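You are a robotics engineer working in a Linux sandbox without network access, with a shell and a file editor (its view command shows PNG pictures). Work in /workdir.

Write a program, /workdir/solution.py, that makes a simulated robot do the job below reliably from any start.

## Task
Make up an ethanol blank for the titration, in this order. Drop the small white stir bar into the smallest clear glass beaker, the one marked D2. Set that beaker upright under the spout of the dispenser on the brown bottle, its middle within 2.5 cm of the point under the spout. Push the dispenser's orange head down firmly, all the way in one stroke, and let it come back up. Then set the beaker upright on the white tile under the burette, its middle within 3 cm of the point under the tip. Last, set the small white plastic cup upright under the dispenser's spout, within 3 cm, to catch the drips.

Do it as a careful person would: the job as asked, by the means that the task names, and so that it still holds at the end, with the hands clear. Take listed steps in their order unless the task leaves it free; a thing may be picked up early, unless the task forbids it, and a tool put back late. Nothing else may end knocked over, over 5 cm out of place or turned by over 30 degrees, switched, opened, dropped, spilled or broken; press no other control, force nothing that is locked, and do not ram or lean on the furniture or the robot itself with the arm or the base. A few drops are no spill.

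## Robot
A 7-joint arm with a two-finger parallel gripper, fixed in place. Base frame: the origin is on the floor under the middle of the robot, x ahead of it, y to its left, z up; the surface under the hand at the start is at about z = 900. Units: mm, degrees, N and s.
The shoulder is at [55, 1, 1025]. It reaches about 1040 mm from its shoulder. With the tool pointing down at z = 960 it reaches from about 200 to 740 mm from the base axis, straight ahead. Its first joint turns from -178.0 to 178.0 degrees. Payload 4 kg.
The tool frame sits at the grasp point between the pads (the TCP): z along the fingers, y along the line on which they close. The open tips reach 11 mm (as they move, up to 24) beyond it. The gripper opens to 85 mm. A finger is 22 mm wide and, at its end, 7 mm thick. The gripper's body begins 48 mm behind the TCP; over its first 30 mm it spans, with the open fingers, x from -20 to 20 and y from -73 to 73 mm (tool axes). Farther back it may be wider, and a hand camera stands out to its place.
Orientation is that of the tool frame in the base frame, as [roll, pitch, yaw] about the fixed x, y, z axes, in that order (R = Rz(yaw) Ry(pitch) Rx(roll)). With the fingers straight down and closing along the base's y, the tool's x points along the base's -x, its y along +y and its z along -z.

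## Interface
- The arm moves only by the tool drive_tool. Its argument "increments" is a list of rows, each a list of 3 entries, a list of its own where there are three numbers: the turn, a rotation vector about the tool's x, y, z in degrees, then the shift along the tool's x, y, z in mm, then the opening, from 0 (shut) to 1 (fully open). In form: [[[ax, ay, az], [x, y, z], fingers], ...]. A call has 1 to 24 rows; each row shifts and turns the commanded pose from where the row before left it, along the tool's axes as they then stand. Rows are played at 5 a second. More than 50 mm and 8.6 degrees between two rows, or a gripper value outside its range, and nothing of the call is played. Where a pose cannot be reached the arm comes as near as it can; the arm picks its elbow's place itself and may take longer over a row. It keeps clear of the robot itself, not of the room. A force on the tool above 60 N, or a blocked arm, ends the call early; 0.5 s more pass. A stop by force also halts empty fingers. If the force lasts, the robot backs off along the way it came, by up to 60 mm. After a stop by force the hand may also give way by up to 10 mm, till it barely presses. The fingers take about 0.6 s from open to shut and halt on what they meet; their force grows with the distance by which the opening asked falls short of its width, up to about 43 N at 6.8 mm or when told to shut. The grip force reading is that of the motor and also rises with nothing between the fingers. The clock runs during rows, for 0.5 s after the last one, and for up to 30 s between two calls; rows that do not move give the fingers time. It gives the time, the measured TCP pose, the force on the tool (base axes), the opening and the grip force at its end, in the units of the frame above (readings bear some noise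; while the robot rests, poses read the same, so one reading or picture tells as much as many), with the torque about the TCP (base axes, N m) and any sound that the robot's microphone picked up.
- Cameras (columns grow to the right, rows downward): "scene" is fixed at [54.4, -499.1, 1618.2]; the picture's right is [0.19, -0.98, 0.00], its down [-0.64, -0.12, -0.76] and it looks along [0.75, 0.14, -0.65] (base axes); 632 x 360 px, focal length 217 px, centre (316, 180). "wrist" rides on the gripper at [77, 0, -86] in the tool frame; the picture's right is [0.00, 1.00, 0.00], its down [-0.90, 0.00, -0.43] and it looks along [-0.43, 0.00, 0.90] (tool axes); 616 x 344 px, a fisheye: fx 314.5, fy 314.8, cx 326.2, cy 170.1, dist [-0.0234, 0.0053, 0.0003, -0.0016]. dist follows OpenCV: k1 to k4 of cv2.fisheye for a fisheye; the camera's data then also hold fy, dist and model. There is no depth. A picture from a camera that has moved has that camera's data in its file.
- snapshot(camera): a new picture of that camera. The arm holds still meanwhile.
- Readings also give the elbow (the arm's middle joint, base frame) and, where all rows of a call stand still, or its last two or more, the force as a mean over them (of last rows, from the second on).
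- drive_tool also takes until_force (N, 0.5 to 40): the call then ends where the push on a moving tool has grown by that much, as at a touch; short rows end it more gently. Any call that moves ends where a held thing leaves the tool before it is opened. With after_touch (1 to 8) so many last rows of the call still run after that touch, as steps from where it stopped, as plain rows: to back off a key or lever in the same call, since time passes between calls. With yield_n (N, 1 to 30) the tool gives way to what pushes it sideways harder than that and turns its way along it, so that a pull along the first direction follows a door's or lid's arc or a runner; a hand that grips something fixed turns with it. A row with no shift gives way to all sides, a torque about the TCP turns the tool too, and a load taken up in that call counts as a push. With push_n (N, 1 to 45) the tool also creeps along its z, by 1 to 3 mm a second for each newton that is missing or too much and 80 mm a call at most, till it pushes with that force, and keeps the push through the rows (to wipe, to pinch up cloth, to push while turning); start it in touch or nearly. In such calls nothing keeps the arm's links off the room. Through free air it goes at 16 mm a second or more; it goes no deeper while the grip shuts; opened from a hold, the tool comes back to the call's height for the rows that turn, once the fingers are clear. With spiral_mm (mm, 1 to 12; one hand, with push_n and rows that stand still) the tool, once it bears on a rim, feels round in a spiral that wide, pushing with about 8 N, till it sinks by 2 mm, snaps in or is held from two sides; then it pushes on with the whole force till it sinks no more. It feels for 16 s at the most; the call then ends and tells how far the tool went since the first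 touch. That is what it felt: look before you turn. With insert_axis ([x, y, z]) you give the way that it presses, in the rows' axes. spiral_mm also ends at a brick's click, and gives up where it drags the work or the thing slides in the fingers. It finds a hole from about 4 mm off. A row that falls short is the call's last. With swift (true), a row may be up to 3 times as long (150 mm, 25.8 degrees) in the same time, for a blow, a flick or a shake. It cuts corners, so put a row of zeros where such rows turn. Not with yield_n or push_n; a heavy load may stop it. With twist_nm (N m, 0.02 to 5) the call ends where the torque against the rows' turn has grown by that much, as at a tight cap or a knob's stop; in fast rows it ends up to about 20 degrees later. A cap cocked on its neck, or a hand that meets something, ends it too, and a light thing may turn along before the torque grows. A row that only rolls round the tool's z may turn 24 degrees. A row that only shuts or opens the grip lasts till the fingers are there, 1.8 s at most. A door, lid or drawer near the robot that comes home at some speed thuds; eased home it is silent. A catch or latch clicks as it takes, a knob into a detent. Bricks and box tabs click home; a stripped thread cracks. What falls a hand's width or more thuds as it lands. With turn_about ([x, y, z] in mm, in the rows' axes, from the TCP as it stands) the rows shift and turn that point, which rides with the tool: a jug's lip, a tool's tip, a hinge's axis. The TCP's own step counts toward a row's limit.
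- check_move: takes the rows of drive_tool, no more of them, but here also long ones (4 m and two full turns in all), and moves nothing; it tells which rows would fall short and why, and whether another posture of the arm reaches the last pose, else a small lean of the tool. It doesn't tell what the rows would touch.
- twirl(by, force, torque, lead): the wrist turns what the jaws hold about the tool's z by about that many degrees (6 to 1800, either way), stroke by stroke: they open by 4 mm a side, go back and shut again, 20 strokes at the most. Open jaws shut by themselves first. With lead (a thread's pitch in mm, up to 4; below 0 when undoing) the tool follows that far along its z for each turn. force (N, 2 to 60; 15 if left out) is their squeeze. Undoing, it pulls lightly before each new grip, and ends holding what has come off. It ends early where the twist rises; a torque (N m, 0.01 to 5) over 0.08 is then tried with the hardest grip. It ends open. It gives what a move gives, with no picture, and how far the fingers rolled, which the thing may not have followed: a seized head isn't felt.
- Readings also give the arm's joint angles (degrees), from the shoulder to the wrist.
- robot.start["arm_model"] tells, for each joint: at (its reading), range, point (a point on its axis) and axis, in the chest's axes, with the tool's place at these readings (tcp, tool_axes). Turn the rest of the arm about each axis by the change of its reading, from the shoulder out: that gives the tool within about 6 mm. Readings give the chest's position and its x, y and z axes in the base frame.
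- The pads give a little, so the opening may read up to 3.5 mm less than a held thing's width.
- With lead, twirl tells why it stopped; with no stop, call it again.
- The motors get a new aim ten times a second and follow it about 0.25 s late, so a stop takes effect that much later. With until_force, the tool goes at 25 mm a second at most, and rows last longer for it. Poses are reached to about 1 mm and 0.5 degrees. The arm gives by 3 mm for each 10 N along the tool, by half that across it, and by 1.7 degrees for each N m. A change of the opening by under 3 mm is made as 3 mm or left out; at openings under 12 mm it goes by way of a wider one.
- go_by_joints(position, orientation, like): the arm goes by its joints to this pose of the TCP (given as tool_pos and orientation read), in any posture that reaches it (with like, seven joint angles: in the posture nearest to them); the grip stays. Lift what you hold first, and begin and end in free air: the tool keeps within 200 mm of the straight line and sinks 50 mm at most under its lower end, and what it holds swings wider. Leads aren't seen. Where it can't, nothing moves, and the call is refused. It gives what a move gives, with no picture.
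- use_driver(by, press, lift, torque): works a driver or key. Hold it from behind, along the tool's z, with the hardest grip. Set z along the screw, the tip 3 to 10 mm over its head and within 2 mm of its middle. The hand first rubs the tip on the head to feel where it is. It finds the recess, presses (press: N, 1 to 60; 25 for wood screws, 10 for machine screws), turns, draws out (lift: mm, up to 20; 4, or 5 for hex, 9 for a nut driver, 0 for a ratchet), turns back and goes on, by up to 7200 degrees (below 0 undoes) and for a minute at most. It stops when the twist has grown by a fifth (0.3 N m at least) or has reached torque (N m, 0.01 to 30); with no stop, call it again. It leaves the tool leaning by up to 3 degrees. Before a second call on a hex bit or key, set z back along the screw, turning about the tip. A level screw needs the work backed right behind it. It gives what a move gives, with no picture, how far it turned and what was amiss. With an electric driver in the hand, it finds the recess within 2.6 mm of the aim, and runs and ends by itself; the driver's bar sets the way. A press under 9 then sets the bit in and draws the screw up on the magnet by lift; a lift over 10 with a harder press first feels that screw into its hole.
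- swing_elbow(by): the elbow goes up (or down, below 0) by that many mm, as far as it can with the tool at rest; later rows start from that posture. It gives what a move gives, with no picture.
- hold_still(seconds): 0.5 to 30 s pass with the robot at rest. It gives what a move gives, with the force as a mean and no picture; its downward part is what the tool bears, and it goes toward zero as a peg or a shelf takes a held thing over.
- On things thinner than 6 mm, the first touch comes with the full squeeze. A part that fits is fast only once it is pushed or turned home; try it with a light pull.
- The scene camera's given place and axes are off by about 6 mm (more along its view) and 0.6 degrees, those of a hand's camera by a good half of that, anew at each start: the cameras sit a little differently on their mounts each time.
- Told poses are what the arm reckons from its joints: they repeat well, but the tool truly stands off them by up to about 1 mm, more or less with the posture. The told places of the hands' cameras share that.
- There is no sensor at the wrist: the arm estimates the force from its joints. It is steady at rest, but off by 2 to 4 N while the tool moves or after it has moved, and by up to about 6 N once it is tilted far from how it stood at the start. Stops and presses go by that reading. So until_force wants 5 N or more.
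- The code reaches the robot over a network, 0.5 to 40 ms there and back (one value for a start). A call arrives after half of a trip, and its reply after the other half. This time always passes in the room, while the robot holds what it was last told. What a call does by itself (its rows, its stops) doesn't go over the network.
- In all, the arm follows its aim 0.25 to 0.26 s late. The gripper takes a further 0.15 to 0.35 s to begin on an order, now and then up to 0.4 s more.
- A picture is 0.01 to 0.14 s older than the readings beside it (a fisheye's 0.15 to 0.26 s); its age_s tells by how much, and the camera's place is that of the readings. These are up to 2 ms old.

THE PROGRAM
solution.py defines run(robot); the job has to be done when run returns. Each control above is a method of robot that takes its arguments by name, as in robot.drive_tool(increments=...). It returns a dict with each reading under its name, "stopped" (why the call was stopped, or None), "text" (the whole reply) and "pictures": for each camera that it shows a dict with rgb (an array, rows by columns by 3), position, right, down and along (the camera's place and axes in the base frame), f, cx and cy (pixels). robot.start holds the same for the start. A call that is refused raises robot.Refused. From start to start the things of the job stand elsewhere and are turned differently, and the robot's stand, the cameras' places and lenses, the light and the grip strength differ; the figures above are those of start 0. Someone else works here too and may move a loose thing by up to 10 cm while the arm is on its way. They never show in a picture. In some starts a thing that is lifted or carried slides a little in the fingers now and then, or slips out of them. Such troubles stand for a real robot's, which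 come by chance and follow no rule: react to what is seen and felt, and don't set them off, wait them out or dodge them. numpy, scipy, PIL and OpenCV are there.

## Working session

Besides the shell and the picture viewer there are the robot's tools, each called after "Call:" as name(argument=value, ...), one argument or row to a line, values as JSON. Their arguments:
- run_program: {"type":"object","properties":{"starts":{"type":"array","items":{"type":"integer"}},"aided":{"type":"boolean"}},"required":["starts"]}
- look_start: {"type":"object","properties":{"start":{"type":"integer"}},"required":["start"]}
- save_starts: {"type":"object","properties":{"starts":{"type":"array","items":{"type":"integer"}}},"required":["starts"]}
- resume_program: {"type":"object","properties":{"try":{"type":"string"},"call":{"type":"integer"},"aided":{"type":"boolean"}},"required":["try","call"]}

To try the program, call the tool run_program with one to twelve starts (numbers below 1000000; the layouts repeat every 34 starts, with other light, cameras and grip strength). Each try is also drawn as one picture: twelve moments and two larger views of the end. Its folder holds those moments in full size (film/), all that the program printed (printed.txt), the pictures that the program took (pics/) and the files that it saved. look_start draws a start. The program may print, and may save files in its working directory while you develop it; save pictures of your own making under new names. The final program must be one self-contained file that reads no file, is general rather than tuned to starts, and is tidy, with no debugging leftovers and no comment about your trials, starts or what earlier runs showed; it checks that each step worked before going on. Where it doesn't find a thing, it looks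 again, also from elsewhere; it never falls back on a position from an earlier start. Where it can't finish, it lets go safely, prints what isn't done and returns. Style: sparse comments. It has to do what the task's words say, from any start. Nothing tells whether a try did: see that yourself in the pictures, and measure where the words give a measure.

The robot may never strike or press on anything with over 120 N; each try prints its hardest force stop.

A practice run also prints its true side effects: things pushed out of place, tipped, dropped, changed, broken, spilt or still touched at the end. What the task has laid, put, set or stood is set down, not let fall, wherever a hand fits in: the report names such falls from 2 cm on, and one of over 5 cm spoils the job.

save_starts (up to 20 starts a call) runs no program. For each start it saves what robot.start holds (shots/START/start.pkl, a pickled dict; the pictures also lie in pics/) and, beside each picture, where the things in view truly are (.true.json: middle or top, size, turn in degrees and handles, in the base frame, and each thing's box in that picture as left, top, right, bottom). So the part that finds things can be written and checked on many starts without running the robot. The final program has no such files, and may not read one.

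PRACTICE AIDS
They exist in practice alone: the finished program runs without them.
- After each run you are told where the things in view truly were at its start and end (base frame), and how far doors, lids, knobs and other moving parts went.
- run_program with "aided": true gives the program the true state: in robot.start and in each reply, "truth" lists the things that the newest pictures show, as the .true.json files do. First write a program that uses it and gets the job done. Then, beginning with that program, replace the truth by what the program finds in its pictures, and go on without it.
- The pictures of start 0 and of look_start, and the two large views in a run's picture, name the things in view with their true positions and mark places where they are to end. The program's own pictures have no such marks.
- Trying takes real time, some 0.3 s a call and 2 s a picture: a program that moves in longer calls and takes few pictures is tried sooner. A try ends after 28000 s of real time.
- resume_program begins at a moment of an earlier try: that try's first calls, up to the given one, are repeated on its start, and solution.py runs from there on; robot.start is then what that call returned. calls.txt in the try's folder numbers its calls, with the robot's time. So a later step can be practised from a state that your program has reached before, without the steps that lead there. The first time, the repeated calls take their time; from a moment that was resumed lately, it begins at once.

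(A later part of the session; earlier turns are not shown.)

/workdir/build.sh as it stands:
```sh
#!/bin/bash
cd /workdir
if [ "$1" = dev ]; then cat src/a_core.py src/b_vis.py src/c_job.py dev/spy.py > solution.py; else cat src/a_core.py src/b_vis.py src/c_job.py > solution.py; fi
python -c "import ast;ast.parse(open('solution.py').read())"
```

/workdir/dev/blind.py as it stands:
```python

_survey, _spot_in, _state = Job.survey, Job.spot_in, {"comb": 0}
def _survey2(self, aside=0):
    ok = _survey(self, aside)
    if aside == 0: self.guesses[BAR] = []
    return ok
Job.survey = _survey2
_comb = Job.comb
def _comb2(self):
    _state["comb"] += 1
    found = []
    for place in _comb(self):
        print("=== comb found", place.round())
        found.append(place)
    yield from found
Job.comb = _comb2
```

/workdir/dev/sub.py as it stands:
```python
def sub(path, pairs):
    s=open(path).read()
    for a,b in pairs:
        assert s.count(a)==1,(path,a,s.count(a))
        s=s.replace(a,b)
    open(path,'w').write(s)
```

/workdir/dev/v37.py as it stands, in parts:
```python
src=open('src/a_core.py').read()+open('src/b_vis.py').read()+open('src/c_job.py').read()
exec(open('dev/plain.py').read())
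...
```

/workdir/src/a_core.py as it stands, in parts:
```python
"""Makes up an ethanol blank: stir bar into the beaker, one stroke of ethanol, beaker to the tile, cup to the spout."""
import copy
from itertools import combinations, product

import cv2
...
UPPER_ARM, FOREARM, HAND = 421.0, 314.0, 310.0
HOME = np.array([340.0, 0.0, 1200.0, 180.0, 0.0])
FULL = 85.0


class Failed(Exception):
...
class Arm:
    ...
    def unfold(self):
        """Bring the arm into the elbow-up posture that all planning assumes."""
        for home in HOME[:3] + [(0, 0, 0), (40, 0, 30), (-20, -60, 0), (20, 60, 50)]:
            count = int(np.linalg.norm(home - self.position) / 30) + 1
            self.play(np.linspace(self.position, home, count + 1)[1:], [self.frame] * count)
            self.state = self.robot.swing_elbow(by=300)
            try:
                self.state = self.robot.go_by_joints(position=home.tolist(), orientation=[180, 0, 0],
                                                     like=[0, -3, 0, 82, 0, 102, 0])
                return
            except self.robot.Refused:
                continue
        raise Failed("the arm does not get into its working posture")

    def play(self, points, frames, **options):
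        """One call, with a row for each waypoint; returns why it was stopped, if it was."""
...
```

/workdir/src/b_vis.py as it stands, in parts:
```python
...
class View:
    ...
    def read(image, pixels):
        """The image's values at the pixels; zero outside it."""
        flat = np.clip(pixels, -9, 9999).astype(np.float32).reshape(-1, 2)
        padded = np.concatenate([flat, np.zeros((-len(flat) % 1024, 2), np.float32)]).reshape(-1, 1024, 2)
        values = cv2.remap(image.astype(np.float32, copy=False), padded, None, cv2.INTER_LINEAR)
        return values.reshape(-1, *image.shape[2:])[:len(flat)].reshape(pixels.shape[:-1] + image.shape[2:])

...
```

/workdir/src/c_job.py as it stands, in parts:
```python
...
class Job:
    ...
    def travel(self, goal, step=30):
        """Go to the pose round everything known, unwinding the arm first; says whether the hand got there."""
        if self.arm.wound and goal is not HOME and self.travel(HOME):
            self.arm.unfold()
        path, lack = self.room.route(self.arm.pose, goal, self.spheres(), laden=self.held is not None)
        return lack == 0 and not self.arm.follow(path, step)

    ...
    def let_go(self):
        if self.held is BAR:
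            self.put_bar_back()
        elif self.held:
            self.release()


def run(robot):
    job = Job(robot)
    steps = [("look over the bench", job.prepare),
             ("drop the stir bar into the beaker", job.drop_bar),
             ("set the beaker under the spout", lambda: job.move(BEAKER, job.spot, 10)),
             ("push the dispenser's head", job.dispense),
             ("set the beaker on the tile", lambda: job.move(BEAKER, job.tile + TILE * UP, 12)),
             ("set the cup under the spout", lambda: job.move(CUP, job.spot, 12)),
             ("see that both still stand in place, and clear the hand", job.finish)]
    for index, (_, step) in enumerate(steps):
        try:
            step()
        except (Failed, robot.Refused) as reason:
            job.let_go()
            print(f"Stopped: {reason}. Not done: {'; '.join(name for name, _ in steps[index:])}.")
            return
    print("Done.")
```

```bash
cd /workdir && cat src/b_vis.py
```

```text
# ---------------------------------------------------------------- pictures

def blur(image, sigma):
    return cv2.GaussianBlur(image, (0, 0), sigma)


def disc(radius):
    return cv2.getStructuringElement(cv2.MORPH_ELLIPSE, (2 * radius + 1, 2 * radius + 1))


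def grow(mask, radius):
    return cv2.dilate(mask.astype(np.uint8), disc(radius)) > 0


def shrink(mask, radius):
    return cv2.erode(mask.astype(np.uint8), disc(radius)) > 0


class View:
    """A picture of the hand's fisheye, balanced so that the bench is white, and its edges."""

    def __init__(self, picture, fingers):
        self.eye = np.array(picture["position"], np.float32)
        self.axes = np.array([picture[key] for key in ("right", "down", "along")], np.float32)
        self.focal = np.array([picture["f"], picture.get("fy", picture["f"])], np.float32)
        self.centre = np.array([picture["cx"], picture["cy"]], np.float32)
        self.dist = [float(k) for k in picture["dist"]]
        rgb = np.asarray(picture["rgb"], np.float32)
        grey = rgb.mean(2)
        plain = (np.ptp(rgb, axis=2) < 0.2 * grey) & (grey > 60) & (rgb.max(2) < 252)
        white = np.median(rgb[plain & (grey >= np.percentile(grey[plain], 60))], axis=0)
        red, green, blue = np.moveaxis(np.log(blur(rgb, 0.8) / white + 0.15), 2, 0)
        self.light = (red + green + blue) / 3
        self.teal = blur((green + blue) / 2 - red, 0.8)
        self.yellow = blur((red + green) / 2 - blue, 0.8)
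        self.orange = (red - green > 0.3) & (green - blue > 0.12) & (red > -0.45)

        hand = np.zeros(grey.shape, np.uint8)
        for *point, radius in fingers:
            size = radius * self.focal[0] / np.linalg.norm(point - self.eye)
            cv2.circle(hand, np.round(self.project(np.array(point))).astype(int), int(1.3 * size + 12), 1, -1)
        hand = shrink(grow((hand > 0) & (self.light < -0.45), 9), 9)
        rows, columns = np.indices(grey.shape)
        lens = np.hypot(columns - self.centre[0], rows - self.centre[1]) < 1.03 * self.focal[0]
        self.valid = lens & ~grow(hand, 5)

        dx, dy = (cv2.Sobel(np.dstack([self.light, self.teal, self.yellow]), cv2.CV_32F, *order) / 8
                  for order in ((1, 0), (0, 1)))
        along = (dx * dx - dy * dy).sum(2) + 2j * (dx * dy).sum(2)
        self.slope = np.sqrt(np.abs(along))
        self.noise = max(float(np.median(self.slope[self.valid & (self.light > -0.2)])), 0.002)
        normal = 2000 * np.sqrt(along)
        thin = cv2.Canny(normal.real.astype(np.int16), normal.imag.astype(np.int16),
                         4000 * self.noise, 6000 * self.noise, L2gradient=True) > 0
        field = along / (self.slope ** 2 + (3 * self.noise) ** 2) * (thin & self.valid)
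        field = np.dstack([field.real, field.imag]).astype(np.float32)
        self.edges = {}
        for sigma in (1.2, 3.0):
            smooth = blur(field, sigma) * sigma * 2.5
            self.edges[sigma] = smooth / np.maximum(np.linalg.norm(smooth, axis=2, keepdims=True), 1)
        self.ridges = cv2.morphologyEx(self.light, cv2.MORPH_TOPHAT, disc(13))

    def plain(self):
        """Wide, even, colourless areas: bare bench, or a wall behind."""
        rough = (self.slope > max(4.5 * self.noise, 0.014)) | (self.light < -0.6) | ~self.valid
        rough |= (np.abs(self.teal) > 0.09) | (np.abs(self.yellow) > 0.09)
        rough |= np.linalg.norm(self.edges[1.2], axis=2) > 0.45
        depth = cv2.distanceTransform((~rough).astype(np.uint8), cv2.DIST_L2, 3)
        labels, _ = ndimage.label(depth > 10)
        return grow(np.isin(labels, np.unique(labels[depth > 24])), 9) & ~rough

    def project(self, points):
        x, y, z = np.moveaxis((np.asarray(points, np.float32) - self.eye) @ self.axes.T, -1, 0)
        radius = np.sqrt(x * x + y * y) + 1e-6
        angle = np.minimum(np.arctan2(radius, z), 1.4)
        square = angle * angle
        k1, k2, k3, k4 = self.dist
        scale = angle * (1 + square * (k1 + square * (k2 + square * (k3 + square * k4)))) / radius
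        return np.stack([x * scale, y * scale], -1) * self.focal + self.centre

    def ray(self, pixel):
        bent = np.array([[(pixel - self.centre) / self.focal]], float)
        return unit(np.append(cv2.fisheye.undistortPoints(bent, np.eye(3), np.array(self.dist)), 1) @ self.axes)

    def turned(self, rotation, pivot):
        """The same picture, as if the whole scene had been turned about the pivot."""
        other = copy.copy(self)
        other.eye = (pivot + rotation.apply(self.eye - pivot)).astype(np.float32)
        other.axes = rotation.apply(self.axes).astype(np.float32)
        return other

    @staticmethod
    def read(image, pixels):
        """The image's values at the pixels; zero outside it."""
        flat = np.clip(pixels, -9, 9999).astype(np.float32).reshape(-1, 2)
        padded = np.concatenate([flat, np.zeros((-len(flat) % 1024, 2), np.float32)]).reshape(-1, 1024, 2)
        values = cv2.remap(image.astype(np.float32, copy=False), padded, None, cv2.INTER_LINEAR)
        return values.reshape(-1, *image.shape[2:])[:len(flat)].reshape(pixels.shape[:-1] + image.shape[2:])

    def at(self, image, points):
        return self.read(image, self.project(points))

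    def traces(self, points, tangents, sigma):
        """How well edges run along the tangents at the points, and where that can be seen."""
        pixels = self.project(points)
        u, v = np.moveaxis(self.project(points + tangents) - pixels, -1, 0)
        field = self.read(self.edges[sigma], pixels)
        match = (field[..., 0] * (v * v - u * u) - field[..., 1] * 2 * u * v) / (u * u + v * v + 1e-9)
        return match, self.read(self.valid, pixels)


def mounting_error(views, position, frame):
    """How far the hand camera stands off its told place, judged by the open pads' corners."""
    view = views[-1]
    dark = shrink(grow(np.percentile([v.light for v in views], 70, axis=0) < -0.55, 1), 1)
    corners = position + np.array([[(-11, y, 7.8), (11, y, 7.8)] for y in (-43.2, 43.2)]) @ frame.T
    seen = []
    for (column, row), inner in zip(view.project(corners[:, 1]).astype(int), (np.max, np.min)):
        rows, columns = np.nonzero(dark[row - 35:row + 75, column - 45:column + 45])
        if not len(rows):
            return np.zeros(3)
        seen.append((inner(columns) + column - 45, rows.min() + row - 35))

    def misfit(error):
        pixels = view.project(corners - error @ view.axes)
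        return np.append(np.column_stack([pixels[:, 0, 0], pixels[:, 1, 1]]) - seen, error / 4)

    slopes = np.column_stack([(misfit(step) - misfit(-step)) / 2 for step in np.eye(3)])
    error = np.linalg.lstsq(slopes, -misfit(np.zeros(3)))[0]
    return error if np.linalg.norm(error) < 12 else np.zeros(3)


# ---------------------------------------------------------------- loose things
# A place is (x, y, z, turn): the middle of the thing's foot, and the bar's direction.
# A rating over `enough` supports a place. Support from afar has to pass `maybe`, from close by `surely`.

class Vessel:
    step, turns, enough, maybe, surely = 6, (0,), 0.5, 0, 0.04

    def __init__(self, name, foot, rim, height, glass, hold, lean, width):
        self.name, self.foot, self.rim, self.height, self.glass = name, foot, rim, height, glass
        self.hold, self.lean, self.width = hold, lean, width

    def fills(self, opening):
        return abs(opening - self.width) < 5

    def spheres(self, frame):
        """The hand with the vessel upright in it."""
        body = [(*((height - self.hold) * UP @ frame), 31) for height in (18, self.height - 15)]
        return np.vstack([hand_spheres(self.width), body])

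    def outline(self, eyes):
        """Points, tangents and weights of rim, foot and sides, for eyes in the vessel's own frame."""
        taper = (self.rim - self.foot) / self.height
        limit = (self.foot + taper * eyes[:, 2]) / (np.hypot(eyes[:, 0], eyes[:, 1]) + 1e-6)
        side = np.degrees(np.arccos(np.clip(limit, -1, 1)))[:, None]
        ring, rise = np.arange(-172.5, 180, 15), np.linspace(0.15, 0.85, 6)
        angles = np.hstack([np.tile(ring, (len(eyes), 2)), side.repeat(6, 1), -side.repeat(6, 1)])
        out = heading((bearing(eyes, (0, 0))[:, None] + angles).astype(np.float32))
        heights = self.height * np.concatenate([np.ones(24), np.zeros(24), rise, rise])[:, None]
        points = out * (self.foot + taper * heights) + UP * heights
        tangents = np.hstack([out[:, :48, [1, 0, 2]] * [-1, 1, 0], UP + taper * out[:, 48:]])
        front, through = np.abs(ring) < side, 0.25 * self.glass
        weights = np.hstack([np.where(front | (eyes[:, 2:] > self.height), 1, through),
                             np.where(front, 0.8, through),
                             np.clip(1.3 - 1.5 * limit, 0, 1.2)[:, None].repeat(12, 1)])
        return points, tangents, weights / (weights.sum(1, keepdims=True) + 1e-6), out[:, :24]

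    def likely(self, view, points):
        return view.at(grow(view.valid, 15), points + UP * self.height) > 0

    def rate(self, view, places, sigma):
        points, tangents, weights, out = self.outline(view.eye - places[:, :3])
        points = points + places[:, None, :3]
        match, seen = view.traces(points, tangents, sigma)
        cover = (weights * seen).sum(1)
        shape = (weights * seen * match).sum(1) / (cover + 0.03)
        tint, rim = view.teal if self.glass else view.yellow, points[:, :24]
        inset = 0.5 if self.glass else 3
        contrast = np.clip(view.at(tint, rim - inset * out) - view.at(tint, rim + 7 * out), -0.06, 0.06)
        contrast = (contrast * seen[:, :24]).sum(1) / (seen[:, :24].sum(1) + 1)
        from_above = np.clip((view.eye[2] - places[:, 2] - self.height - 40) / 60, 0, 1)
        colour = np.clip(0.6 + 0.4 * contrast / (0.018 if self.glass else 0.03), 0.3, 1)
        return shape * (1 - from_above * (1 - colour)), cover


class Toppled:
    """A vessel on its side; its place is the point under its middle, and the way its mouth faces."""
    step, turns, enough, surely = 6, tuple(range(0, 360, 20)), 0.45, 0.3

    def __init__(self, vessel):
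        self.vessel, self.height = vessel, vessel.foot + vessel.rim
        self.tilt = np.degrees(np.arctan2(vessel.height, vessel.rim - vessel.foot))

    def likely(self, view, points):
        return view.at(view.valid, points + UP * self.height / 2) > 0

    def rate(self, view, places, sigma):
        middles = places[:, :3] + UP * self.height / 2
        rating, cover = np.zeros((2, len(places)))
        for turn in np.unique(places[:, 3]):
            same = places[:, 3] == turn
            raising = Rotation.from_rotvec(self.tilt * np.cross(heading(turn), UP), degrees=True)
            feet = raising.apply(middles[same]) - UP * self.vessel.height / 2
            rating[same], cover[same] = self.vessel.rate(view.turned(raising, np.zeros(3)), feet, sigma)
        ring = heading(np.arange(0, 360, 30.0)) @ view.axes
        inner, outer = (view.at(view.yellow, middles[:, None] + radius * ring) for radius in (15, 42))
        return rating * np.clip(0.5 + (inner.min(1) - np.median(outer, 1)) / 0.05, 0, 1), cover


class Bar:
    name, height, width = "stir bar", 10, 9.5
    step, turns, enough, maybe, surely = 3, tuple(range(0, 180, 15)), 0.5, -0.2, 0.24

    def fills(self, opening):
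        return abs(opening - self.width) < 1.5

    def likely(self, view, points):
        centres = points + UP * self.height / 2
        return (view.at(view.ridges * view.valid, centres) > 0.03) & (view.at(view.light, centres) > -0.5)

    def rate(self, view, places, sigma):
        centres, along = places[:, :3] + UP * self.height / 2, heading(places[:, 3])
        across = unit(np.cross(along, view.eye - centres))

        def spots(lengths, widths):
            a, b = (x.ravel()[:, None] for x in np.meshgrid(lengths, widths))
            return centres[:, None] + a * along[:, None] + b * across[:, None]

        stations = np.linspace(-13, 13, 5)
        pixels, flanks = view.project(spots(stations, (-8, 0, 8))), spots(stations, (-4.7, 4.7))
        left, core, right = view.read(view.light, pixels).reshape(-1, 3, 5).swapaxes(0, 1)
        beyond = view.at(view.light, spots((-22.5, 22.5), (-6, 0, 6)))
        ridge = np.clip(np.minimum(core - left, core - right) / 0.07, -1, 1).mean(1)
        ended = np.clip((core.mean(1) - beyond.max(1)) / 0.06, 0, 1)
        sides, seen = view.traces(flanks, along[:, None], sigma)
        caps, _ = view.traces(spots((-17.3, 17.3), (-1.5, 1.5)), across[:, None], sigma)
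        shape = 0.35 * ridge + 0.2 * ended + 0.3 * sides.mean(1) + 0.15 * caps.mean(1)

        # The rim of a dish looks much the same, but its edges run on past both ends.
        onward = view.at(view.slope, spots((-25.5, 25.5), spread(14, 2))).reshape(len(places), -1, 2).max(1).min(1)
        short = np.clip(1.2 - 0.6 * onward / (view.at(view.slope, flanks).mean(1) + view.noise), 0.3, 1)
        around = view.at(view.light, spots((-25, 0, 25), (-17, 17)))
        plain = np.clip(1.5 - np.median(np.abs(around - core.mean(1, keepdims=True) + 0.08), 1) / 0.3, 0, 1)
        white = np.clip(0.85 + 1.5 * core.mean(1), 0, 1) * np.clip(1.3 - np.ptp(core, axis=1) / 0.5, 0, 1)
        white *= np.clip(1.6 - np.abs(view.read(view.yellow, pixels[:, 5:10])).mean(1) / 0.08, 0, 1)
        return shape * short * plain * white * (seen.min(1) > 0.5), seen.mean(1) ** 2


BEAKER = Vessel("beaker", foot=26.0, rim=26.5, height=71.0, glass=True, hold=45, lean=50, width=53)
CUP = Vessel("cup", foot=19.8, rim=26.3, height=44.8, glass=False, hold=29, lean=45, width=50)
TOPPLED_CUP = Toppled(CUP)
BAR = Bar()


def refine(thing, view, place, span=7.5):
    """The best place near this one in one picture, with its rating and how much of it shows."""
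    for reach, step, twist, sigma in ((span, 2.5, 8, 3.0), (3, 1.5, 4, 1.2), (0.7, 0.7, 2, 1.2)):
        turns = (-twist, 0, twist) if len(thing.turns) > 1 else (0,)
        places = place + lattice(spread(reach, step), spread(reach, step), (0,), turns)
        rating, cover = thing.rate(view, places, sigma)
        best = np.argmax(rating * np.sqrt(cover))
        place = places[best]
    return place, rating[best], cover[best]


def fit(thing, views, place):
    """How much these pictures speak for the thing standing near this place, and where just."""
    places, ratings, covers = map(np.array, zip(*(refine(thing, view, place) for view in views)))
    support = covers * np.maximum(ratings - thing.enough, -0.12)
    weights = np.maximum(support, 1e-6) / [np.sum((view.eye - place[:3]) ** 2) for view in views]
    return support.sum(), np.average(places, 0, weights)


def search(thing, views, middle, span, allowed=None):
    """Places of the thing on the surface round `middle`, best first, each with its support."""
    offsets = spread(span, thing.step)
    cells = middle + lattice(offsets, offsets, (0,))
    inside = (apart(cells, middle) <= span) & (allowed(cells) if allowed else True)
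    votes, turn, top = np.zeros((3, len(cells)), np.float32)
    for view in views:
        index = np.flatnonzero(inside & thing.likely(view, cells))
        vote = np.zeros(len(cells), np.float32)
        for degrees in thing.turns if len(index) else ():
            rating, cover = thing.rate(view, np.column_stack([cells[index], np.full(len(index), degrees)]), 3.0)
            vote[index] = np.maximum(vote[index], cover * np.maximum(rating - 0.2, 0))
            turn[vote > top] = degrees
            top = np.maximum(top, vote)
        votes += cv2.dilate(vote.reshape(len(offsets), -1), disc(7 // thing.step)).ravel()
    votes += top / 4
    found = []
    for _ in range(10 if span > 200 else 4):
        best = np.argmax(votes)
        if votes[best] <= 0:
            break
        votes[apart(cells, cells[best]) < 18] = 0
        found.append(fit(thing, views, np.append(cells[best], turn[best])))
    return sorted(found, key=lambda item: -item[0])


def find_toppled_cup(views, around):
    """Its outline is nearly square, so every direction is tried at the likeliest places."""
    support, place = max((fit(TOPPLED_CUP, views, np.append(rough[:3], turn))
                          for _, rough in search(TOPPLED_CUP, views, np.append(around[:2], BENCH), 200)[:3]
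                          for turn in TOPPLED_CUP.turns), key=first, default=(0, None))
    return place if support > TOPPLED_CUP.surely else None


def bar_inside(view, beaker):
    """Whether a white patch as thick as the stir bar, however that lies, shows in the beaker."""
    scale = view.focal[0] / np.linalg.norm(view.eye - beaker[:3])
    solid = cv2.morphologyEx(view.light, cv2.MORPH_OPEN, disc(round(3.3 * scale)))
    patches = cv2.morphologyEx(solid, cv2.MORPH_TOPHAT, disc(round(8 * scale)))
    floor = lattice(spread(16, 2), spread(16, 2), (10,))
    return view.at(patches, beaker[:3] + floor[apart(floor, (0, 0)) <= 16]).max() > 0.09


def stayed(vessel, view, place, levels):
    """The vessel's place, if it shows better where it was than anywhere round about."""
    near, rating, _ = max((refine(vessel, view, np.append(place[:2], (level, 0))) for level in levels),
                          key=lambda fit: fit[1])
    rivals = [refine(vessel, view, other) for _, other in search(vessel, [view], near[:3], 110)]
    to_beat = max([0.35] + [rival for other, rival, cover in rivals if cover > 0.7 and apart(other, near) > 15])
    return near if rating > to_beat - 0.02 else None


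def pose_in_hand(vessel, view, grasp):
    """How far the held vessel has sunk in the fingers and, if it tapers, swung about their line."""
    ahead = heading(bearing(grasp) + grasp[3])
    shifts = lattice(spread(18, 3), np.arange(-42, 22, 3))
    places = np.zeros((len(shifts), 4))
    places[:, :3] = backed(grasp, -3)[:3] + shifts[:, :1] * ahead + (shifts[:, 1:] - vessel.hold) * UP
    fits = []
    for tilt in (0,) if vessel.glass else range(-60, 61, 6):
        rotation = Rotation.from_rotvec(tilt * np.cross(UP, ahead), degrees=True)
        rating, cover = vessel.rate(view.turned(rotation, grasp[:3]), places, 3.0)
        moved = (np.abs(shifts).max(1) > 6) | (abs(tilt) > 6)
        score = rating * np.sqrt(cover) - 0.04 * moved - abs(tilt) / 1000
        fits.append((score.max(), -shifts[np.argmax(score), 1], tilt))
    return max(fits)[1:]


# ---------------------------------------------------------------- fixtures

def orange_rays(view):
    """The view, ray and angular size of each orange patch that shows whole."""
    mask = grow(shrink(view.orange & view.valid, 2), 2)
    _, _, boxes, middles = cv2.connectedComponentsWithStats(mask.astype(np.uint8))
    return [(view, view.ray(middle), np.sqrt(area) / view.focal[0])
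            for (left, top, width, height, area), middle in zip(boxes[1:], middles[1:])
            if area > 150 and min(left, top, mask.shape[1] - left - width, mask.shape[0] - top - height) > 0]


def find_head(views):
    """Middle of the dispenser's orange head, where the rays to it from several pictures meet."""
    rays = [ray for view in views for ray in orange_rays(view)]

    def meet(group):
        across = [np.eye(3) - np.outer(ray, ray) for _, ray, _ in group]
        return np.linalg.lstsq(sum(across), sum(a @ view.eye for a, (view, _, _) in zip(across, group)))[0]

    def agreeing(point):
        return [(view, ray, size) for view, ray, size in rays
                if np.linalg.norm(np.cross(point - view.eye, ray)) < 14 and 28 < size * (point - view.eye) @ ray < 65]

    points = [meet(pair) for pair in combinations(rays, 2) if pair[0][0] is not pair[1][0]]
    group = max((agreeing(point) for point in points if point[2] > BENCH + 200), key=len, default=[])
    return meet(group) if len(group) > 1 else None


def find_spout(views, head):
    """The point of the bench under the spout, a white tube that arcs out from below the head."""
    knots = np.array([(40, -78), (100, -70), (120, -77), (131, -88), (135, -105), (135, -133)], float)
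    curve = np.column_stack([np.interp(np.linspace(0, 1, 24), (0, 0.45, 0.6, 0.7, 0.8, 1), k) for k in knots.T])
    shapes = lattice(np.arange(0, 360, 1.0), np.arange(0.8, 1.21, 0.02), (-6, -3, 0, 3, 6))
    out = heading(shapes[:, 0]) * shapes[:, 1:2]
    points = head + out[:, None] * curve[:, :1] + UP * (curve[:, 1] + shapes[:, 2:])[..., None]
    tangents = unit(np.gradient(points, axis=1))
    scores = []
    for view in views:
        if view.at(view.valid, head - 80 * UP) > 0.5:
            aside = 7 * unit(np.cross(tangents, points - view.eye))
            core, left, right = (view.at(view.light, points + side * aside) for side in (0, -1, 1))
            ridge = np.clip((core - np.maximum(left, right)) / 0.12, 0, 1) * (core > -0.3)
            scores.append((ridge * view.at(view.valid, points)).mean(1))
    if len(scores) < 2:
        return None
    score = np.sort(scores, 0)[-3:].mean(0) - np.abs(shapes[:, 1] - 1)
    best = np.argmax(score)
    return np.append(head[:2] + out[best, :2] * curve[-1, 0], BENCH) if score[best] > 0.45 else None


def find_burette(views):
    """The point of the bench under the burette, an upright blue line."""
    heights = np.linspace(265, 400, 10)[:, None] * UP
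    tints = [cv2.morphologyEx(np.clip(-view.yellow, 0, 0.3) * view.valid, cv2.MORPH_TOPHAT, disc(16))
             for view in views]
    middle = np.array([400.0, 0.0, BENCH])
    for span, step in ((800, 8), (16, 1)):
        cells = middle + lattice(spread(span, step), spread(span, step), (0,))
        votes = np.sort([np.sort(view.at(blur(tint, 1 + step / 2), cells[:, None] + heights), 1)[:, 3:8].mean(1)
                         for view, tint in zip(views, tints)], 0)
        best = np.argmax(votes[:-1].sum(0) + votes[-2])
        middle = cells[best]
    return middle if votes[-2, best] > 0.07 else None


class Ground:
    """The bench and what stands on it: whatever is left where no picture shows a plain surface behind."""
    CELL, LAYER, CORNER, SHAPE = 5, 10, np.array([-500.0, -950.0]), (300, 380)

    def __init__(self, views):
        self.cells = self.CORNER + self.CELL * np.stack(np.indices(self.SHAPE), -1)
        masks = [view.plain().astype(np.float32) for view in views]

        def free(points, height):
            points = np.column_stack([points, np.full(len(points), BENCH + height)])
            return np.max([view.at(mask, points) for view, mask in zip(views, masks)], 0) > 0.5

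        labels, _ = ndimage.label(free(self.cells.reshape(-1, 2), 0).reshape(self.SHAPE))
        areas = np.bincount(labels[(apart(self.cells, SHOULDER) < 600) & (labels > 0)], minlength=1)
        if areas.max() < 2000:
            raise Failed("the bench is not to be seen")
        self.bench = self.hull(labels == np.argmax(areas))
        self.insets = self.CELL * (ndimage.distance_transform_edt(self.bench)
                                   - ndimage.distance_transform_edt(~self.bench))
        self.heights = np.zeros(self.SHAPE)
        blocked = shrink(self.bench, 2) & (labels == 0)
        for height in range(self.LAYER, 301, self.LAYER):
            self.heights[blocked] = height
            if blocked.any():
                blocked[blocked] = ~free(self.cells[blocked], height)
        self.gaps = None

    def hull(self, mask):
        corners = cv2.convexHull(cv2.findNonZero(mask.astype(np.uint8)))
        return cv2.fillConvexPoly(np.zeros(self.SHAPE, np.uint8), corners, 1) > 0

    def settle(self, known):
        """Leave out flat things and the known ones (point, radius), and wall in what was not seen."""
        taken = np.any([apart(self.cells, point) < radius for point, radius in known], 0)
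        heights = ndimage.grey_opening(np.where(taken, 0, self.heights), footprint=disc(2))
        heights[~grow(heights > 70, 4)] = 0
        heights[~grow(self.hull(self.bench | taken | (apart(self.cells, SHOULDER) < 400)), 7)] = np.inf
        self.heights = heights
        empty = heights[..., None] <= self.LAYER * np.arange(45)
        self.gaps = ndimage.distance_transform_edt(empty, (self.CELL, self.CELL, self.LAYER)).astype(np.float32)

    def gap(self, points):
        index = (points - [*self.CORNER, BENCH]) / [self.CELL, self.CELL, self.LAYER]
        return ndimage.map_coordinates(self.gaps, np.moveaxis(index, -1, 0), order=1, mode="nearest")

    def inset(self, points):
        """How far the points lie in from the edge of the bench."""
        index = (points[..., :2] - self.CORNER) / self.CELL
        return ndimage.map_coordinates(self.insets, np.moveaxis(index, -1, 0), order=1, mode="nearest")
```

```bash
cd /workdir && grep -h "go_by_joints" runs/*/log.txt | sed -E 's/.* q \[([^]]*)\].*/\1/' | awk -F, '{print int($1/10)*10, int($3/10)*10}' | sort -n | uniq -c
```

```text
      5 -130 -130
    192 0 0
      2 120 120
```

```bash
cd /workdir && grep "go_by_joints" runs/*/log.txt | grep -E "q \[12[0-9]," | cut -c1-220; cat dev/sub.py; cp -r src dev/src_bak_031
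python - <<'E'
import sys; sys.path.insert(0,'dev')
from sub import sub
sub('src/a_core.py', [
('''HOME = np.array([340.0, 0.0, 1200.0, 180.0, 0.0])
''','''HOME = np.array([340.0, 0.0, 1200.0, 180.0, 0.0])
HOME_JOINTS, HALF_WINDING = np.array([0, -3, 0, 82, 0, 102, 0]), np.array([65, -3, 55, 0, 5, 0, -8])
'''),
('''        """Bring the arm into the elbow-up posture that all planning assumes."""
''','''        """Bring the arm into the elbow-up posture that all planning assumes; says whether that worked."""
'''),
('''            try:
                self.state = self.robot.go_by_joints(position=home.tolist(), orientation=[180, 0, 0],
                                                     like=[0, -3, 0, 82, 0, 102, 0])
                return
            except self.robot.Refused:
                continue
        raise Failed("the arm does not get into its working posture")
''','''            for halfway in (0, 1, 0):
                like = HOME_JOINTS + halfway * np.sign(self.state["joint angles"][0]) * HALF_WINDING
                try:
                    self.state = self.robot.go_by_joints(position=home.tolist(), orientation=[180, 0, 0],
                                                         like=like.tolist())
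                except self.robot.Refused:
                    continue
                if abs(self.state["joint angles"][0]) < 35:
                    return True
        return False
'''),
])
sub('src/a_core.py', [('np.array([65, -3, 55, 0, 5, 0, -8])','np.array([65, 0, 55, 0, 5, 0, -8])')])
sub('src/c_job.py', [
('''        self.arm.unfold()
        if not any(self.survey''','''        if not self.arm.unfold():
            raise Failed("the arm does not get into its working posture")
        if not any(self.survey'''),
])
E
```

```text
runs/020_start48/log.txt:  #92 go_by_joints t=121.8 [380.2, -0.6, 1229.4] open 9.5 36.7 F [-0.2, 1.0, 1.4] q [121, -3, 121, 71, 3, 107, 1]  
runs/021_start54/log.txt:  #98 go_by_joints t=128.9 [380.6, 0.4, 1230.0] open 9.6 34.0 F [2.9, 1.6, -0.1] q [123, -2, 123, 71, 2, 107, 1]  
def sub(path, pairs):
    s=open(path).read()
    for a,b in pairs:
        assert s.count(a)==1,(path,a,s.count(a))
        s=s.replace(a,b)
    open(path,'w').write(s)
```

```bash
cd /workdir && python - <<'E'
import sys; sys.path.insert(0,'dev')
from sub import sub
sub('src/c_job.py', [
('''        except (Failed, robot.Refused) as reason:
            job.let_go()
            print(f"Stopped: {reason}. Not done: {'; '.join(name for name, _ in steps[index:])}.")
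            return
''','''        except Exception as reason:
            print(f"Stopped: {reason}. Not done: {'; '.join(name for name, _ in steps[index:])}.")
            with suppress(robot.Refused):
                job.let_go()
            return
'''),
])
sub('src/a_core.py', [('''import copy
''','''import copy
from contextlib import suppress
''')])
E
./build.sh dev && cat dev/blind.py >> solution.py && python -c "import ast;ast.parse(open('solution.py').read())"
```

```text
(no output)
```

Call:
run_program(
  starts=[309,48,54],
  aided=true,
)

```text
start 309: the program ran to its end; ended at 426 s after 349 calls; force stops 0; side effects: none; picture: runs/033_start309/film.png
truly, at the start (base frame, mm): stir bar middle [638.0, 178.0, 905.0], turned 22.0 degrees; beaker middle [395.0, -11.0, 936.0], turned -160.0 degrees; dispenser filling spot top [576.0, -194.0, 900.0], turned -135.0 degrees; dispenser piston middle [672.0, -290.0, 1207.0], slid to -0.0 (shut 0.0, open 25.0); burette tile top [389.0, -417.0, 912.0], turned -135.0 degrees; sample cup middle [328.0, -129.0, 923.0], turned 172.0 degrees; measuring cylinder middle [665.0, 28.0, 1000.0], turned -135.0 degrees; bottle cap middle [742.0, -78.0, 1021.0], turned -135.0 degrees; bottle cap middle [827.0, 35.0, 1059.0], turned -135.0 degrees; media bottle middle [742.0, -78.0, 965.0], turned -135.0 degrees; media bottle middle [827.0, 35.0, 984.0], turned -135.0 degrees; conical flask middle [255.0, -184.0, 970.0], turned -135.0 degrees
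truly, at the end (base frame, mm): stir bar middle [388.0, -420.0, 921.0], turned -46.0 degrees; beaker middle [388.0, -418.0, 948.0], turned 157.0 degrees; dispenser filling spot top [576.0, -194.0, 900.0], turned -135.0 degrees; dispenser piston middle [672.0, -290.0, 1207.0], slid to -0.0 (shut 0.0, open 25.0); burette tile top [389.0, -417.0, 912.0], turned -135.0 degrees; sample cup middle [581.0, -196.0, 923.0], turned -125.0 degrees; conical flask middle [255.0, -184.0, 970.0], turned -135.0 degrees; measuring cylinder middle [665.0, 28.0, 1000.0], turned -135.0 degrees; bottle cap middle [742.0, -78.0, 1021.0], turned -135.0 degrees
truly, parts that move: dispenser piston slides from 0 (shut) to 25 (open) mm: -0 at the start, -0 to 25 on the way, -0 at the end; burette stopcock turns from 0 (shut) to 90 (open) degrees: -0 at the start, -0 to -0 on the way, -0 at the end; fume hood light switch turns from 0 (shut) to 90 (open) degrees: -0 at the start, -0 to -0 on the way, -0 at the end; fume hood fan switch turns from 0 (shut) to 90 (open) degrees: -0 at the start, -0 to -0 on the way, -0 at the end; titration top drawer slides from 0 (shut) to 380 (open) mm: 0 at the start, 0 to 0 on the way, 0 at the end; ultrasonic bath time dial turns from 0 (shut) to 90 (open) degrees: 0 at the start, 0 to 0 on the way, 0 at the end; ultrasonic bath start button slides from 0 (shut) to 3 (open) mm: -0 at the start, -0 to -0 on the way, -0 at the end; titration second drawer slides from 0 (shut) to 380 (open) mm: 0 at the start, 0 to 0 on the way, 0 at the end
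Done. | pics 94 calls 349 wall 374

start 48: the program ran to its end; ended at 430 s after 348 calls; force stops 0; side effects: none; picture: runs/033_start48/film.png
truly, at the start (base frame, mm): stir bar middle [512.0, 51.0, 905.0], turned -28.0 degrees; beaker middle [377.0, 19.0, 936.0], turned 0.0 degrees; dispenser filling spot top [541.0, -230.0, 900.0], turned -135.0 degrees; dispenser piston middle [636.0, -325.0, 1207.0], slid to -0.0 (shut 0.0, open 25.0); burette tile top [354.0, -453.0, 912.0], turned -135.0 degrees; sample cup middle [227.0, -77.0, 923.0], turned -102.0 degrees; measuring cylinder middle [629.0, -7.0, 1000.0], turned -135.0 degrees; bottle cap middle [707.0, -113.0, 1021.0], turned -135.0 degrees; bottle cap middle [792.0, 0.0, 1059.0], turned -135.0 degrees; media bottle middle [707.0, -113.0, 965.0], turned -135.0 degrees; media bottle middle [792.0, 0.0, 984.0], turned -135.0 degrees; conical flask middle [219.0, -219.0, 970.0], turned -135.0 degrees; bottle-top dispenser middle [611.0, -300.0, 1030.0], turned -135.0 degrees; bottle cap middle [813.0, -219.0, 1021.0], turned -135.0 degrees
truly, at the end (base frame, mm): stir bar middle [355.0, -455.0, 921.0], turned 75.0 degrees; beaker middle [351.0, -453.0, 948.0], turned -60.0 degrees; dispenser filling spot top [541.0, -230.0, 900.0], turned -135.0 degrees; dispenser piston middle [636.0, -325.0, 1207.0], slid to -0.0 (shut 0.0, open 25.0); burette tile top [354.0, -453.0, 912.0], turned -135.0 degrees; sample cup middle [538.0, -231.0, 923.0], turned -50.0 degrees; conical flask middle [219.0, -219.0, 970.0], turned -135.0 degrees; measuring cylinder middle [629.0, -7.0, 1000.0], turned -135.0 degrees; bottle cap middle [707.0, -113.0, 1021.0], turned -135.0 degrees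; burette stopcock middle [335.0, -434.0, 1137.0], turned to -0.0 degrees (shut 0.0, open 90.0)
truly, parts that move: dispenser piston slides from 0 (shut) to 25 (open) mm: -0 at the start, -0 to 25 on the way, -0 at the end; burette stopcock turns from 0 (shut) to 90 (open) degrees: -0 at the start, -0 to -0 on the way, -0 at the end; fume hood light switch turns from 0 (shut) to 90 (open) degrees: -0 at the start, -0 to -0 on the way, -0 at the end; fume hood fan switch turns from 0 (shut) to 90 (open) degrees: -0 at the start, -0 to -0 on the way, -0 at the end; titration top drawer slides from 0 (shut) to 380 (open) mm: 0 at the start, 0 to 0 on the way, 0 at the end; ultrasonic bath time dial turns from 0 (shut) to 90 (open) degrees: 0 at the start, 0 to 0 on the way, 0 at the end; ultrasonic bath start button slides from 0 (shut) to 3 (open) mm: -0 at the start, -0 to -0 on the way, -0 at the end; titration second drawer slides from 0 (shut) to 380 (open) mm: 0 at the start, 0 to 0 on the way, 0 at the end
Done. | pics 92 calls 348 wall 344

start 54: the program ran to its end; ended at 445 s after 356 calls; force stops 0; side effects: none; picture: runs/033_start54/film.png
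truly, at the start (base frame, mm): stir bar middle [579.0, 77.0, 905.0], turned -20.0 degrees; beaker middle [356.0, 35.0, 936.0], turned 171.0 degrees; dispenser filling spot top [541.0, -230.0, 900.0], turned -135.0 degrees; dispenser piston middle [636.0, -325.0, 1207.0], slid to -0.0 (shut 0.0, open 25.0); burette tile top [354.0, -453.0, 912.0], turned -135.0 degrees; sample cup middle [402.0, -48.0, 923.0], turned 25.0 degrees; measuring cylinder middle [629.0, -7.0, 1000.0], turned -135.0 degrees; bottle cap middle [707.0, -113.0, 1021.0], turned -135.0 degrees; bottle cap middle [792.0, 0.0, 1059.0], turned -135.0 degrees; media bottle middle [707.0, -113.0, 965.0], turned -135.0 degrees; media bottle middle [792.0, 0.0, 984.0], turned -135.0 degrees
truly, at the end (base frame, mm): stir bar middle [348.0, -450.0, 921.0], turned -102.0 degrees; beaker middle [354.0, -451.0, 948.0], turned 109.0 degrees; dispenser filling spot top [541.0, -230.0, 900.0], turned -135.0 degrees; dispenser piston middle [636.0, -325.0, 1207.0], slid to -0.0 (shut 0.0, open 25.0); burette tile top [354.0, -453.0, 912.0], turned -135.0 degrees; sample cup middle [544.0, -230.0, 923.0], turned 15.0 degrees; conical flask middle [219.0, -219.0, 970.0], turned -135.0 degrees; measuring cylinder middle [629.0, -7.0, 1000.0], turned -135.0 degrees; bottle cap middle [707.0, -113.0, 1021.0], turned -135.0 degrees; burette stopcock middle [335.0, -434.0, 1137.0], turned to -0.0 degrees (shut 0.0, open 90.0)
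truly, parts that move: dispenser piston slides from 0 (shut) to 25 (open) mm: -0 at the start, -0 to 25 on the way, -0 at the end; burette stopcock turns from 0 (shut) to 90 (open) degrees: -0 at the start, -0 to -0 on the way, -0 at the end; fume hood light switch turns from 0 (shut) to 90 (open) degrees: -0 at the start, -0 to -0 on the way, -0 at the end; fume hood fan switch turns from 0 (shut) to 90 (open) degrees: -0 at the start, -0 to -0 on the way, -0 at the end; titration top drawer slides from 0 (shut) to 380 (open) mm: 0 at the start, 0 to 0 on the way, 0 at the end; ultrasonic bath time dial turns from 0 (shut) to 90 (open) degrees: 0 at the start, 0 to 0 on the way, 0 at the end; ultrasonic bath start button slides from 0 (shut) to 3 (open) mm: -0 at the start, -0 to -0 on the way, -0 at the end; spray bottle trigger turns from 0 (shut) to 20 (open) degrees: -0 at the start, -0 to -0 on the way, -0 at the end
Done. | pics 94 calls 356 wall 355
```

```bash
cd /workdir && grep "go_by_joints" runs/033*/log.txt | cut -c1-200; python dev/sum.py 033 | cut -c1-300 | head -40
```

```text
runs/033_start309/log.txt:  #3 go_by_joints t=12.2 [340.3, 0.1, 1199.9] open 85.1 0.0 F [2.6, -1.7, 0.1] q [-8, -4, -7, 82, 0, 102, 1]  
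runs/033_start48/log.txt:  #3 go_by_joints t=13.1 [340.1, -0.1, 1199.7] open 85.1 0.0 F [-0.8, -0.1, -0.2] q [-6, -4, -5, 82, 0, 102, 0]  
runs/033_start54/log.txt:  #3 go_by_joints t=13.2 [340.3, 0.4, 1200.3] open 85.1 0.1 F [2.7, -1.3, -0.7] q [-6, -4, -6, 82, 0, 102, 1]  
runs/033_start54/log.txt:  #157 go_by_joints t=190.7 [339.7, -0.5, 1200.3] open 85.1 0.0 F [2.1, -0.5, -0.3] q [8, -4, 7, 82, 0, 102, -1]  
033_start309 Done. | pics 93 q1 -96 56 q3 -63 75 sw 4
      #263 p73 slid = slid   (18, 0) 
033_start48 Done. | pics 91 q1 -91 56 q3 -55 62 sw 5
033_start54 Done. | pics 93 q1 -72 113 q3 -57 142 sw 7
      #157 unfold
```

```bash
cd /workdir && cat src/a_core.py > solution.py && cat >> solution.py <<'E'


def run(robot):
    arm = Arm(robot)
    arm.opening = robot.start["opening"]
    print(arm.state["joint angles"], arm.unfold(), arm.state["joint angles"], arm.state["time_s"])
E
```

```text
(no output)
```

Call:
resume_program(
  try="runs/031_start309",
  call=180,
  aided=true,
)

```text
start 309: the program ran to its end; ended at 241 s after 8 calls; force stops 0; side effects: none; picture: runs/034_start309/film.png
truly, at the start (base frame, mm): stir bar middle [638.0, 178.0, 905.0], turned 22.0 degrees; beaker middle [395.0, -11.0, 936.0], turned -160.0 degrees; dispenser filling spot top [576.0, -194.0, 900.0], turned -135.0 degrees; dispenser piston middle [672.0, -290.0, 1207.0], slid to -0.0 (shut 0.0, open 25.0); burette tile top [389.0, -417.0, 912.0], turned -135.0 degrees; sample cup middle [328.0, -129.0, 923.0], turned 172.0 degrees; measuring cylinder middle [665.0, 28.0, 1000.0], turned -135.0 degrees; bottle cap middle [742.0, -78.0, 1021.0], turned -135.0 degrees; bottle cap middle [827.0, 35.0, 1059.0], turned -135.0 degrees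; media bottle middle [742.0, -78.0, 965.0], turned -135.0 degrees; media bottle middle [827.0, 35.0, 984.0], turned -135.0 degrees; conical flask middle [255.0, -184.0, 970.0], turned -135.0 degrees
truly, at the end (base frame, mm): stir bar middle [638.0, 178.0, 905.0], turned 22.0 degrees; beaker middle [343.0, 11.0, 936.0], turned -161.0 degrees; dispenser filling spot top [576.0, -194.0, 900.0], turned -135.0 degrees; dispenser piston middle [672.0, -290.0, 1207.0], slid to -0.0 (shut 0.0, open 25.0); burette tile top [389.0, -417.0, 912.0], turned -135.0 degrees; sample cup middle [328.0, -129.0, 923.0], turned 172.0 degrees; conical flask middle [255.0, -184.0, 970.0], turned -135.0 degrees; measuring cylinder middle [665.0, 28.0, 1000.0], turned -135.0 degrees; burette stopcock middle [370.0, -398.0, 1137.0], turned to -0.0 degrees (shut 0.0, open 90.0); bottle cap middle [742.0, -78.0, 1021.0], turned -135.0 degrees
truly, parts that move: dispenser piston slides from 0 (shut) to 25 (open) mm: -0 at the start, -0 to -0 on the way, -0 at the end; burette stopcock turns from 0 (shut) to 90 (open) degrees: -0 at the start, -0 to -0 on the way, -0 at the end
[-136.1, 3.7, -136.2, 80.9, 2.7, 101.7, 0.4] True [0.4, 2.9, 0.8, 69.6, -0.1, 107.7, 0.4] 241.2
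```

```bash
cd /workdir && tail -12 runs/034_start309/calls.txt | cut -c1-260
```

```text
177 207.5 s drive_tool
178 209.4 s drive_tool
179 210.2 s drive_tool
180 211.0 s swing_elbow
181 211.7 s drive_tool
182 212.5 s swing_elbow
183 219.2 s go_by_joints
184 223.8 s go_by_joints
185 232.2 s go_by_joints
186 233.2 s drive_tool
187 234.0 s swing_elbow
188 241.2 s go_by_joints
```

```bash
cd /workdir && cat src/a_core.py > solution.py && cat >> solution.py <<'E'


class Log:
    def __init__(s, robot):
        s.robot, s.Refused, s.start = robot, robot.Refused, robot.start
    def __getattr__(s, name):
        def call(**k):
            r = getattr(s.robot, name)(**k)
            print(name, k.get("like"), r["time_s"], np.round(r["joint angles"]).tolist(), r["elbow"], r["stopped"])
            return r
        return call


def run(robot):
    arm = Arm(Log(robot))
    arm.opening = robot.start["opening"]
    print(arm.state["joint angles"], arm.unfold(), arm.state["joint angles"], arm.state["time_s"])
    print(robot.start["arm_model"])
E
```

```text
(no output)
```

Call:
resume_program(
  try="runs/031_start309",
  call=180,
  aided=true,
)

```text
start 309: the program ran to its end; ended at 241 s after 8 calls; force stops 0; side effects: none; picture: runs/035_start309/film.png
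truly, at the start (base frame, mm): stir bar middle [638.0, 178.0, 905.0], turned 22.0 degrees; beaker middle [395.0, -11.0, 936.0], turned -160.0 degrees; dispenser filling spot top [576.0, -194.0, 900.0], turned -135.0 degrees; dispenser piston middle [672.0, -290.0, 1207.0], slid to -0.0 (shut 0.0, open 25.0); burette tile top [389.0, -417.0, 912.0], turned -135.0 degrees; sample cup middle [328.0, -129.0, 923.0], turned 172.0 degrees; measuring cylinder middle [665.0, 28.0, 1000.0], turned -135.0 degrees; bottle cap middle [742.0, -78.0, 1021.0], turned -135.0 degrees; bottle cap middle [827.0, 35.0, 1059.0], turned -135.0 degrees; media bottle middle [742.0, -78.0, 965.0], turned -135.0 degrees; media bottle middle [827.0, 35.0, 984.0], turned -135.0 degrees; conical flask middle [255.0, -184.0, 970.0], turned -135.0 degrees
truly, at the end (base frame, mm): stir bar middle [638.0, 178.0, 905.0], turned 22.0 degrees; beaker middle [343.0, 11.0, 936.0], turned -161.0 degrees; dispenser filling spot top [576.0, -194.0, 900.0], turned -135.0 degrees; dispenser piston middle [672.0, -290.0, 1207.0], slid to -0.0 (shut 0.0, open 25.0); burette tile top [389.0, -417.0, 912.0], turned -135.0 degrees; sample cup middle [328.0, -129.0, 923.0], turned 172.0 degrees; conical flask middle [255.0, -184.0, 970.0], turned -135.0 degrees; measuring cylinder middle [665.0, 28.0, 1000.0], turned -135.0 degrees; burette stopcock middle [370.0, -398.0, 1137.0], turned to -0.0 degrees (shut 0.0, open 90.0); bottle cap middle [742.0, -78.0, 1021.0], turned -135.0 degrees
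truly, parts that move: dispenser piston slides from 0 (shut) to 25 (open) mm: -0 at the start, -0 to -0 on the way, -0 at the end; burette stopcock turns from 0 (shut) to 90 (open) degrees: -0 at the start, -0 to -0 on the way, -0 at the end
drive_tool None 211.7 [-136.0, 4.0, -136.0, 81.0, 3.0, 102.0, 0.0] [33.0, -2.9, 1445.2] None
swing_elbow None 212.5 [-136.0, 4.0, -136.0, 81.0, 3.0, 102.0, 0.0] [33.0, -3.9, 1444.9] None
go_by_joints [0.0, -3.0, 0.0, 82.0, 0.0, 102.0, 0.0] 219.2 [-138.0, 4.0, -138.0, 81.0, 2.0, 102.0, 1.0] [32.0, -3.1, 1445.1] None
go_by_joints [-65.0, -3.0, -55.0, 82.0, -5.0, 102.0, 8.0] 223.8 [-176.0, 4.0, -172.0, 82.0, 1.0, 102.0, 4.0] [34.1, 15.9, 1444.9] None
go_by_joints [0.0, -3.0, 0.0, 82.0, 0.0, 102.0, 0.0] 232.2 [-136.0, 4.0, -136.0, 81.0, 3.0, 102.0, 0.0] [33.0, -3.9, 1444.9] None
drive_tool None 233.2 [-140.0, -6.0, -129.0, 68.0, -4.0, 108.0, 9.0] [85.0, 41.8, 1443.0] None
swing_elbow None 234.0 [-140.0, -6.0, -129.0, 68.0, -4.0, 108.0, 9.0] [84.1, 41.8, 1443.1] None
go_by_joints [0.0, -3.0, 0.0, 82.0, 0.0, 102.0, 0.0] 241.2 [0.0, 3.0, 1.0, 70.0, -0.0, 108.0, 0.0] [81.0, -4.9, 1445.2] None
[-136.1, 3.7, -136.2, 80.9, 2.7, 101.7, 0.4] True [0.4, 2.9, 0.8, 69.6, -0.1, 107.7, 0.4] 241.2
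{'at': [-23.63, 29.24, -67.15, 69.31, 26.96, 97.54, 143.2], 'range': [[-175.0, 175.0], [-126.0, 126.0], [-175.0, 175.0], [2.0, 145.0], [-175.0, 175.0], [-117.0, 117.0], [-175.0, 175.0]], 'point': [[60.0, 0.0, -128.4], [57.8, -4.9, 0.0], [149.4, -51.9, 183.6], [239.9, -88.8, 370.0], [401.7, 39.2, 400.2], [485.7, 102.2, 414.0], [485.5, 102.4, 246.6]], 'axis': [[0.0, 0.0, 1.0], [0.4008, 0.9162, 0.0], [-0.4475, 0.1957, -0.8726], [-0.5811, 0.6781, 0.4501], [-0.7941, -0.5936, -0.1309], [-0.5988, 0.8009, 0.0006], [0.0006, -0.0003, 1.0]], 'slides': [False, False, False, False, False, False, False], 'tcp': [485.4, 102.5, 104.5], 'tool_axes': [[-1.0, 0.0002, 0.0006], [0.0002, 1.0, 0.0003], [-0.0006, 0.0003, -1.0]]}
```

```bash
cd /workdir && ./build.sh && awk 'length>120' solution.py; python -m pyflakes solution.py 2>&1 | head; wc -l solution.py; grep -n "print\|open(" solution.py; cp solution.py dev/final_036.py
```

```text
python3.13: No module named pyflakes
1287 solution.py
752:        heights = ndimage.grey_opening(np.where(taken, 0, self.heights), footprint=disc(2))
1283:            print(f"Stopped: {reason}. Not done: {'; '.join(name for name, _ in steps[index:])}.")
1287:    print("Done.")
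```

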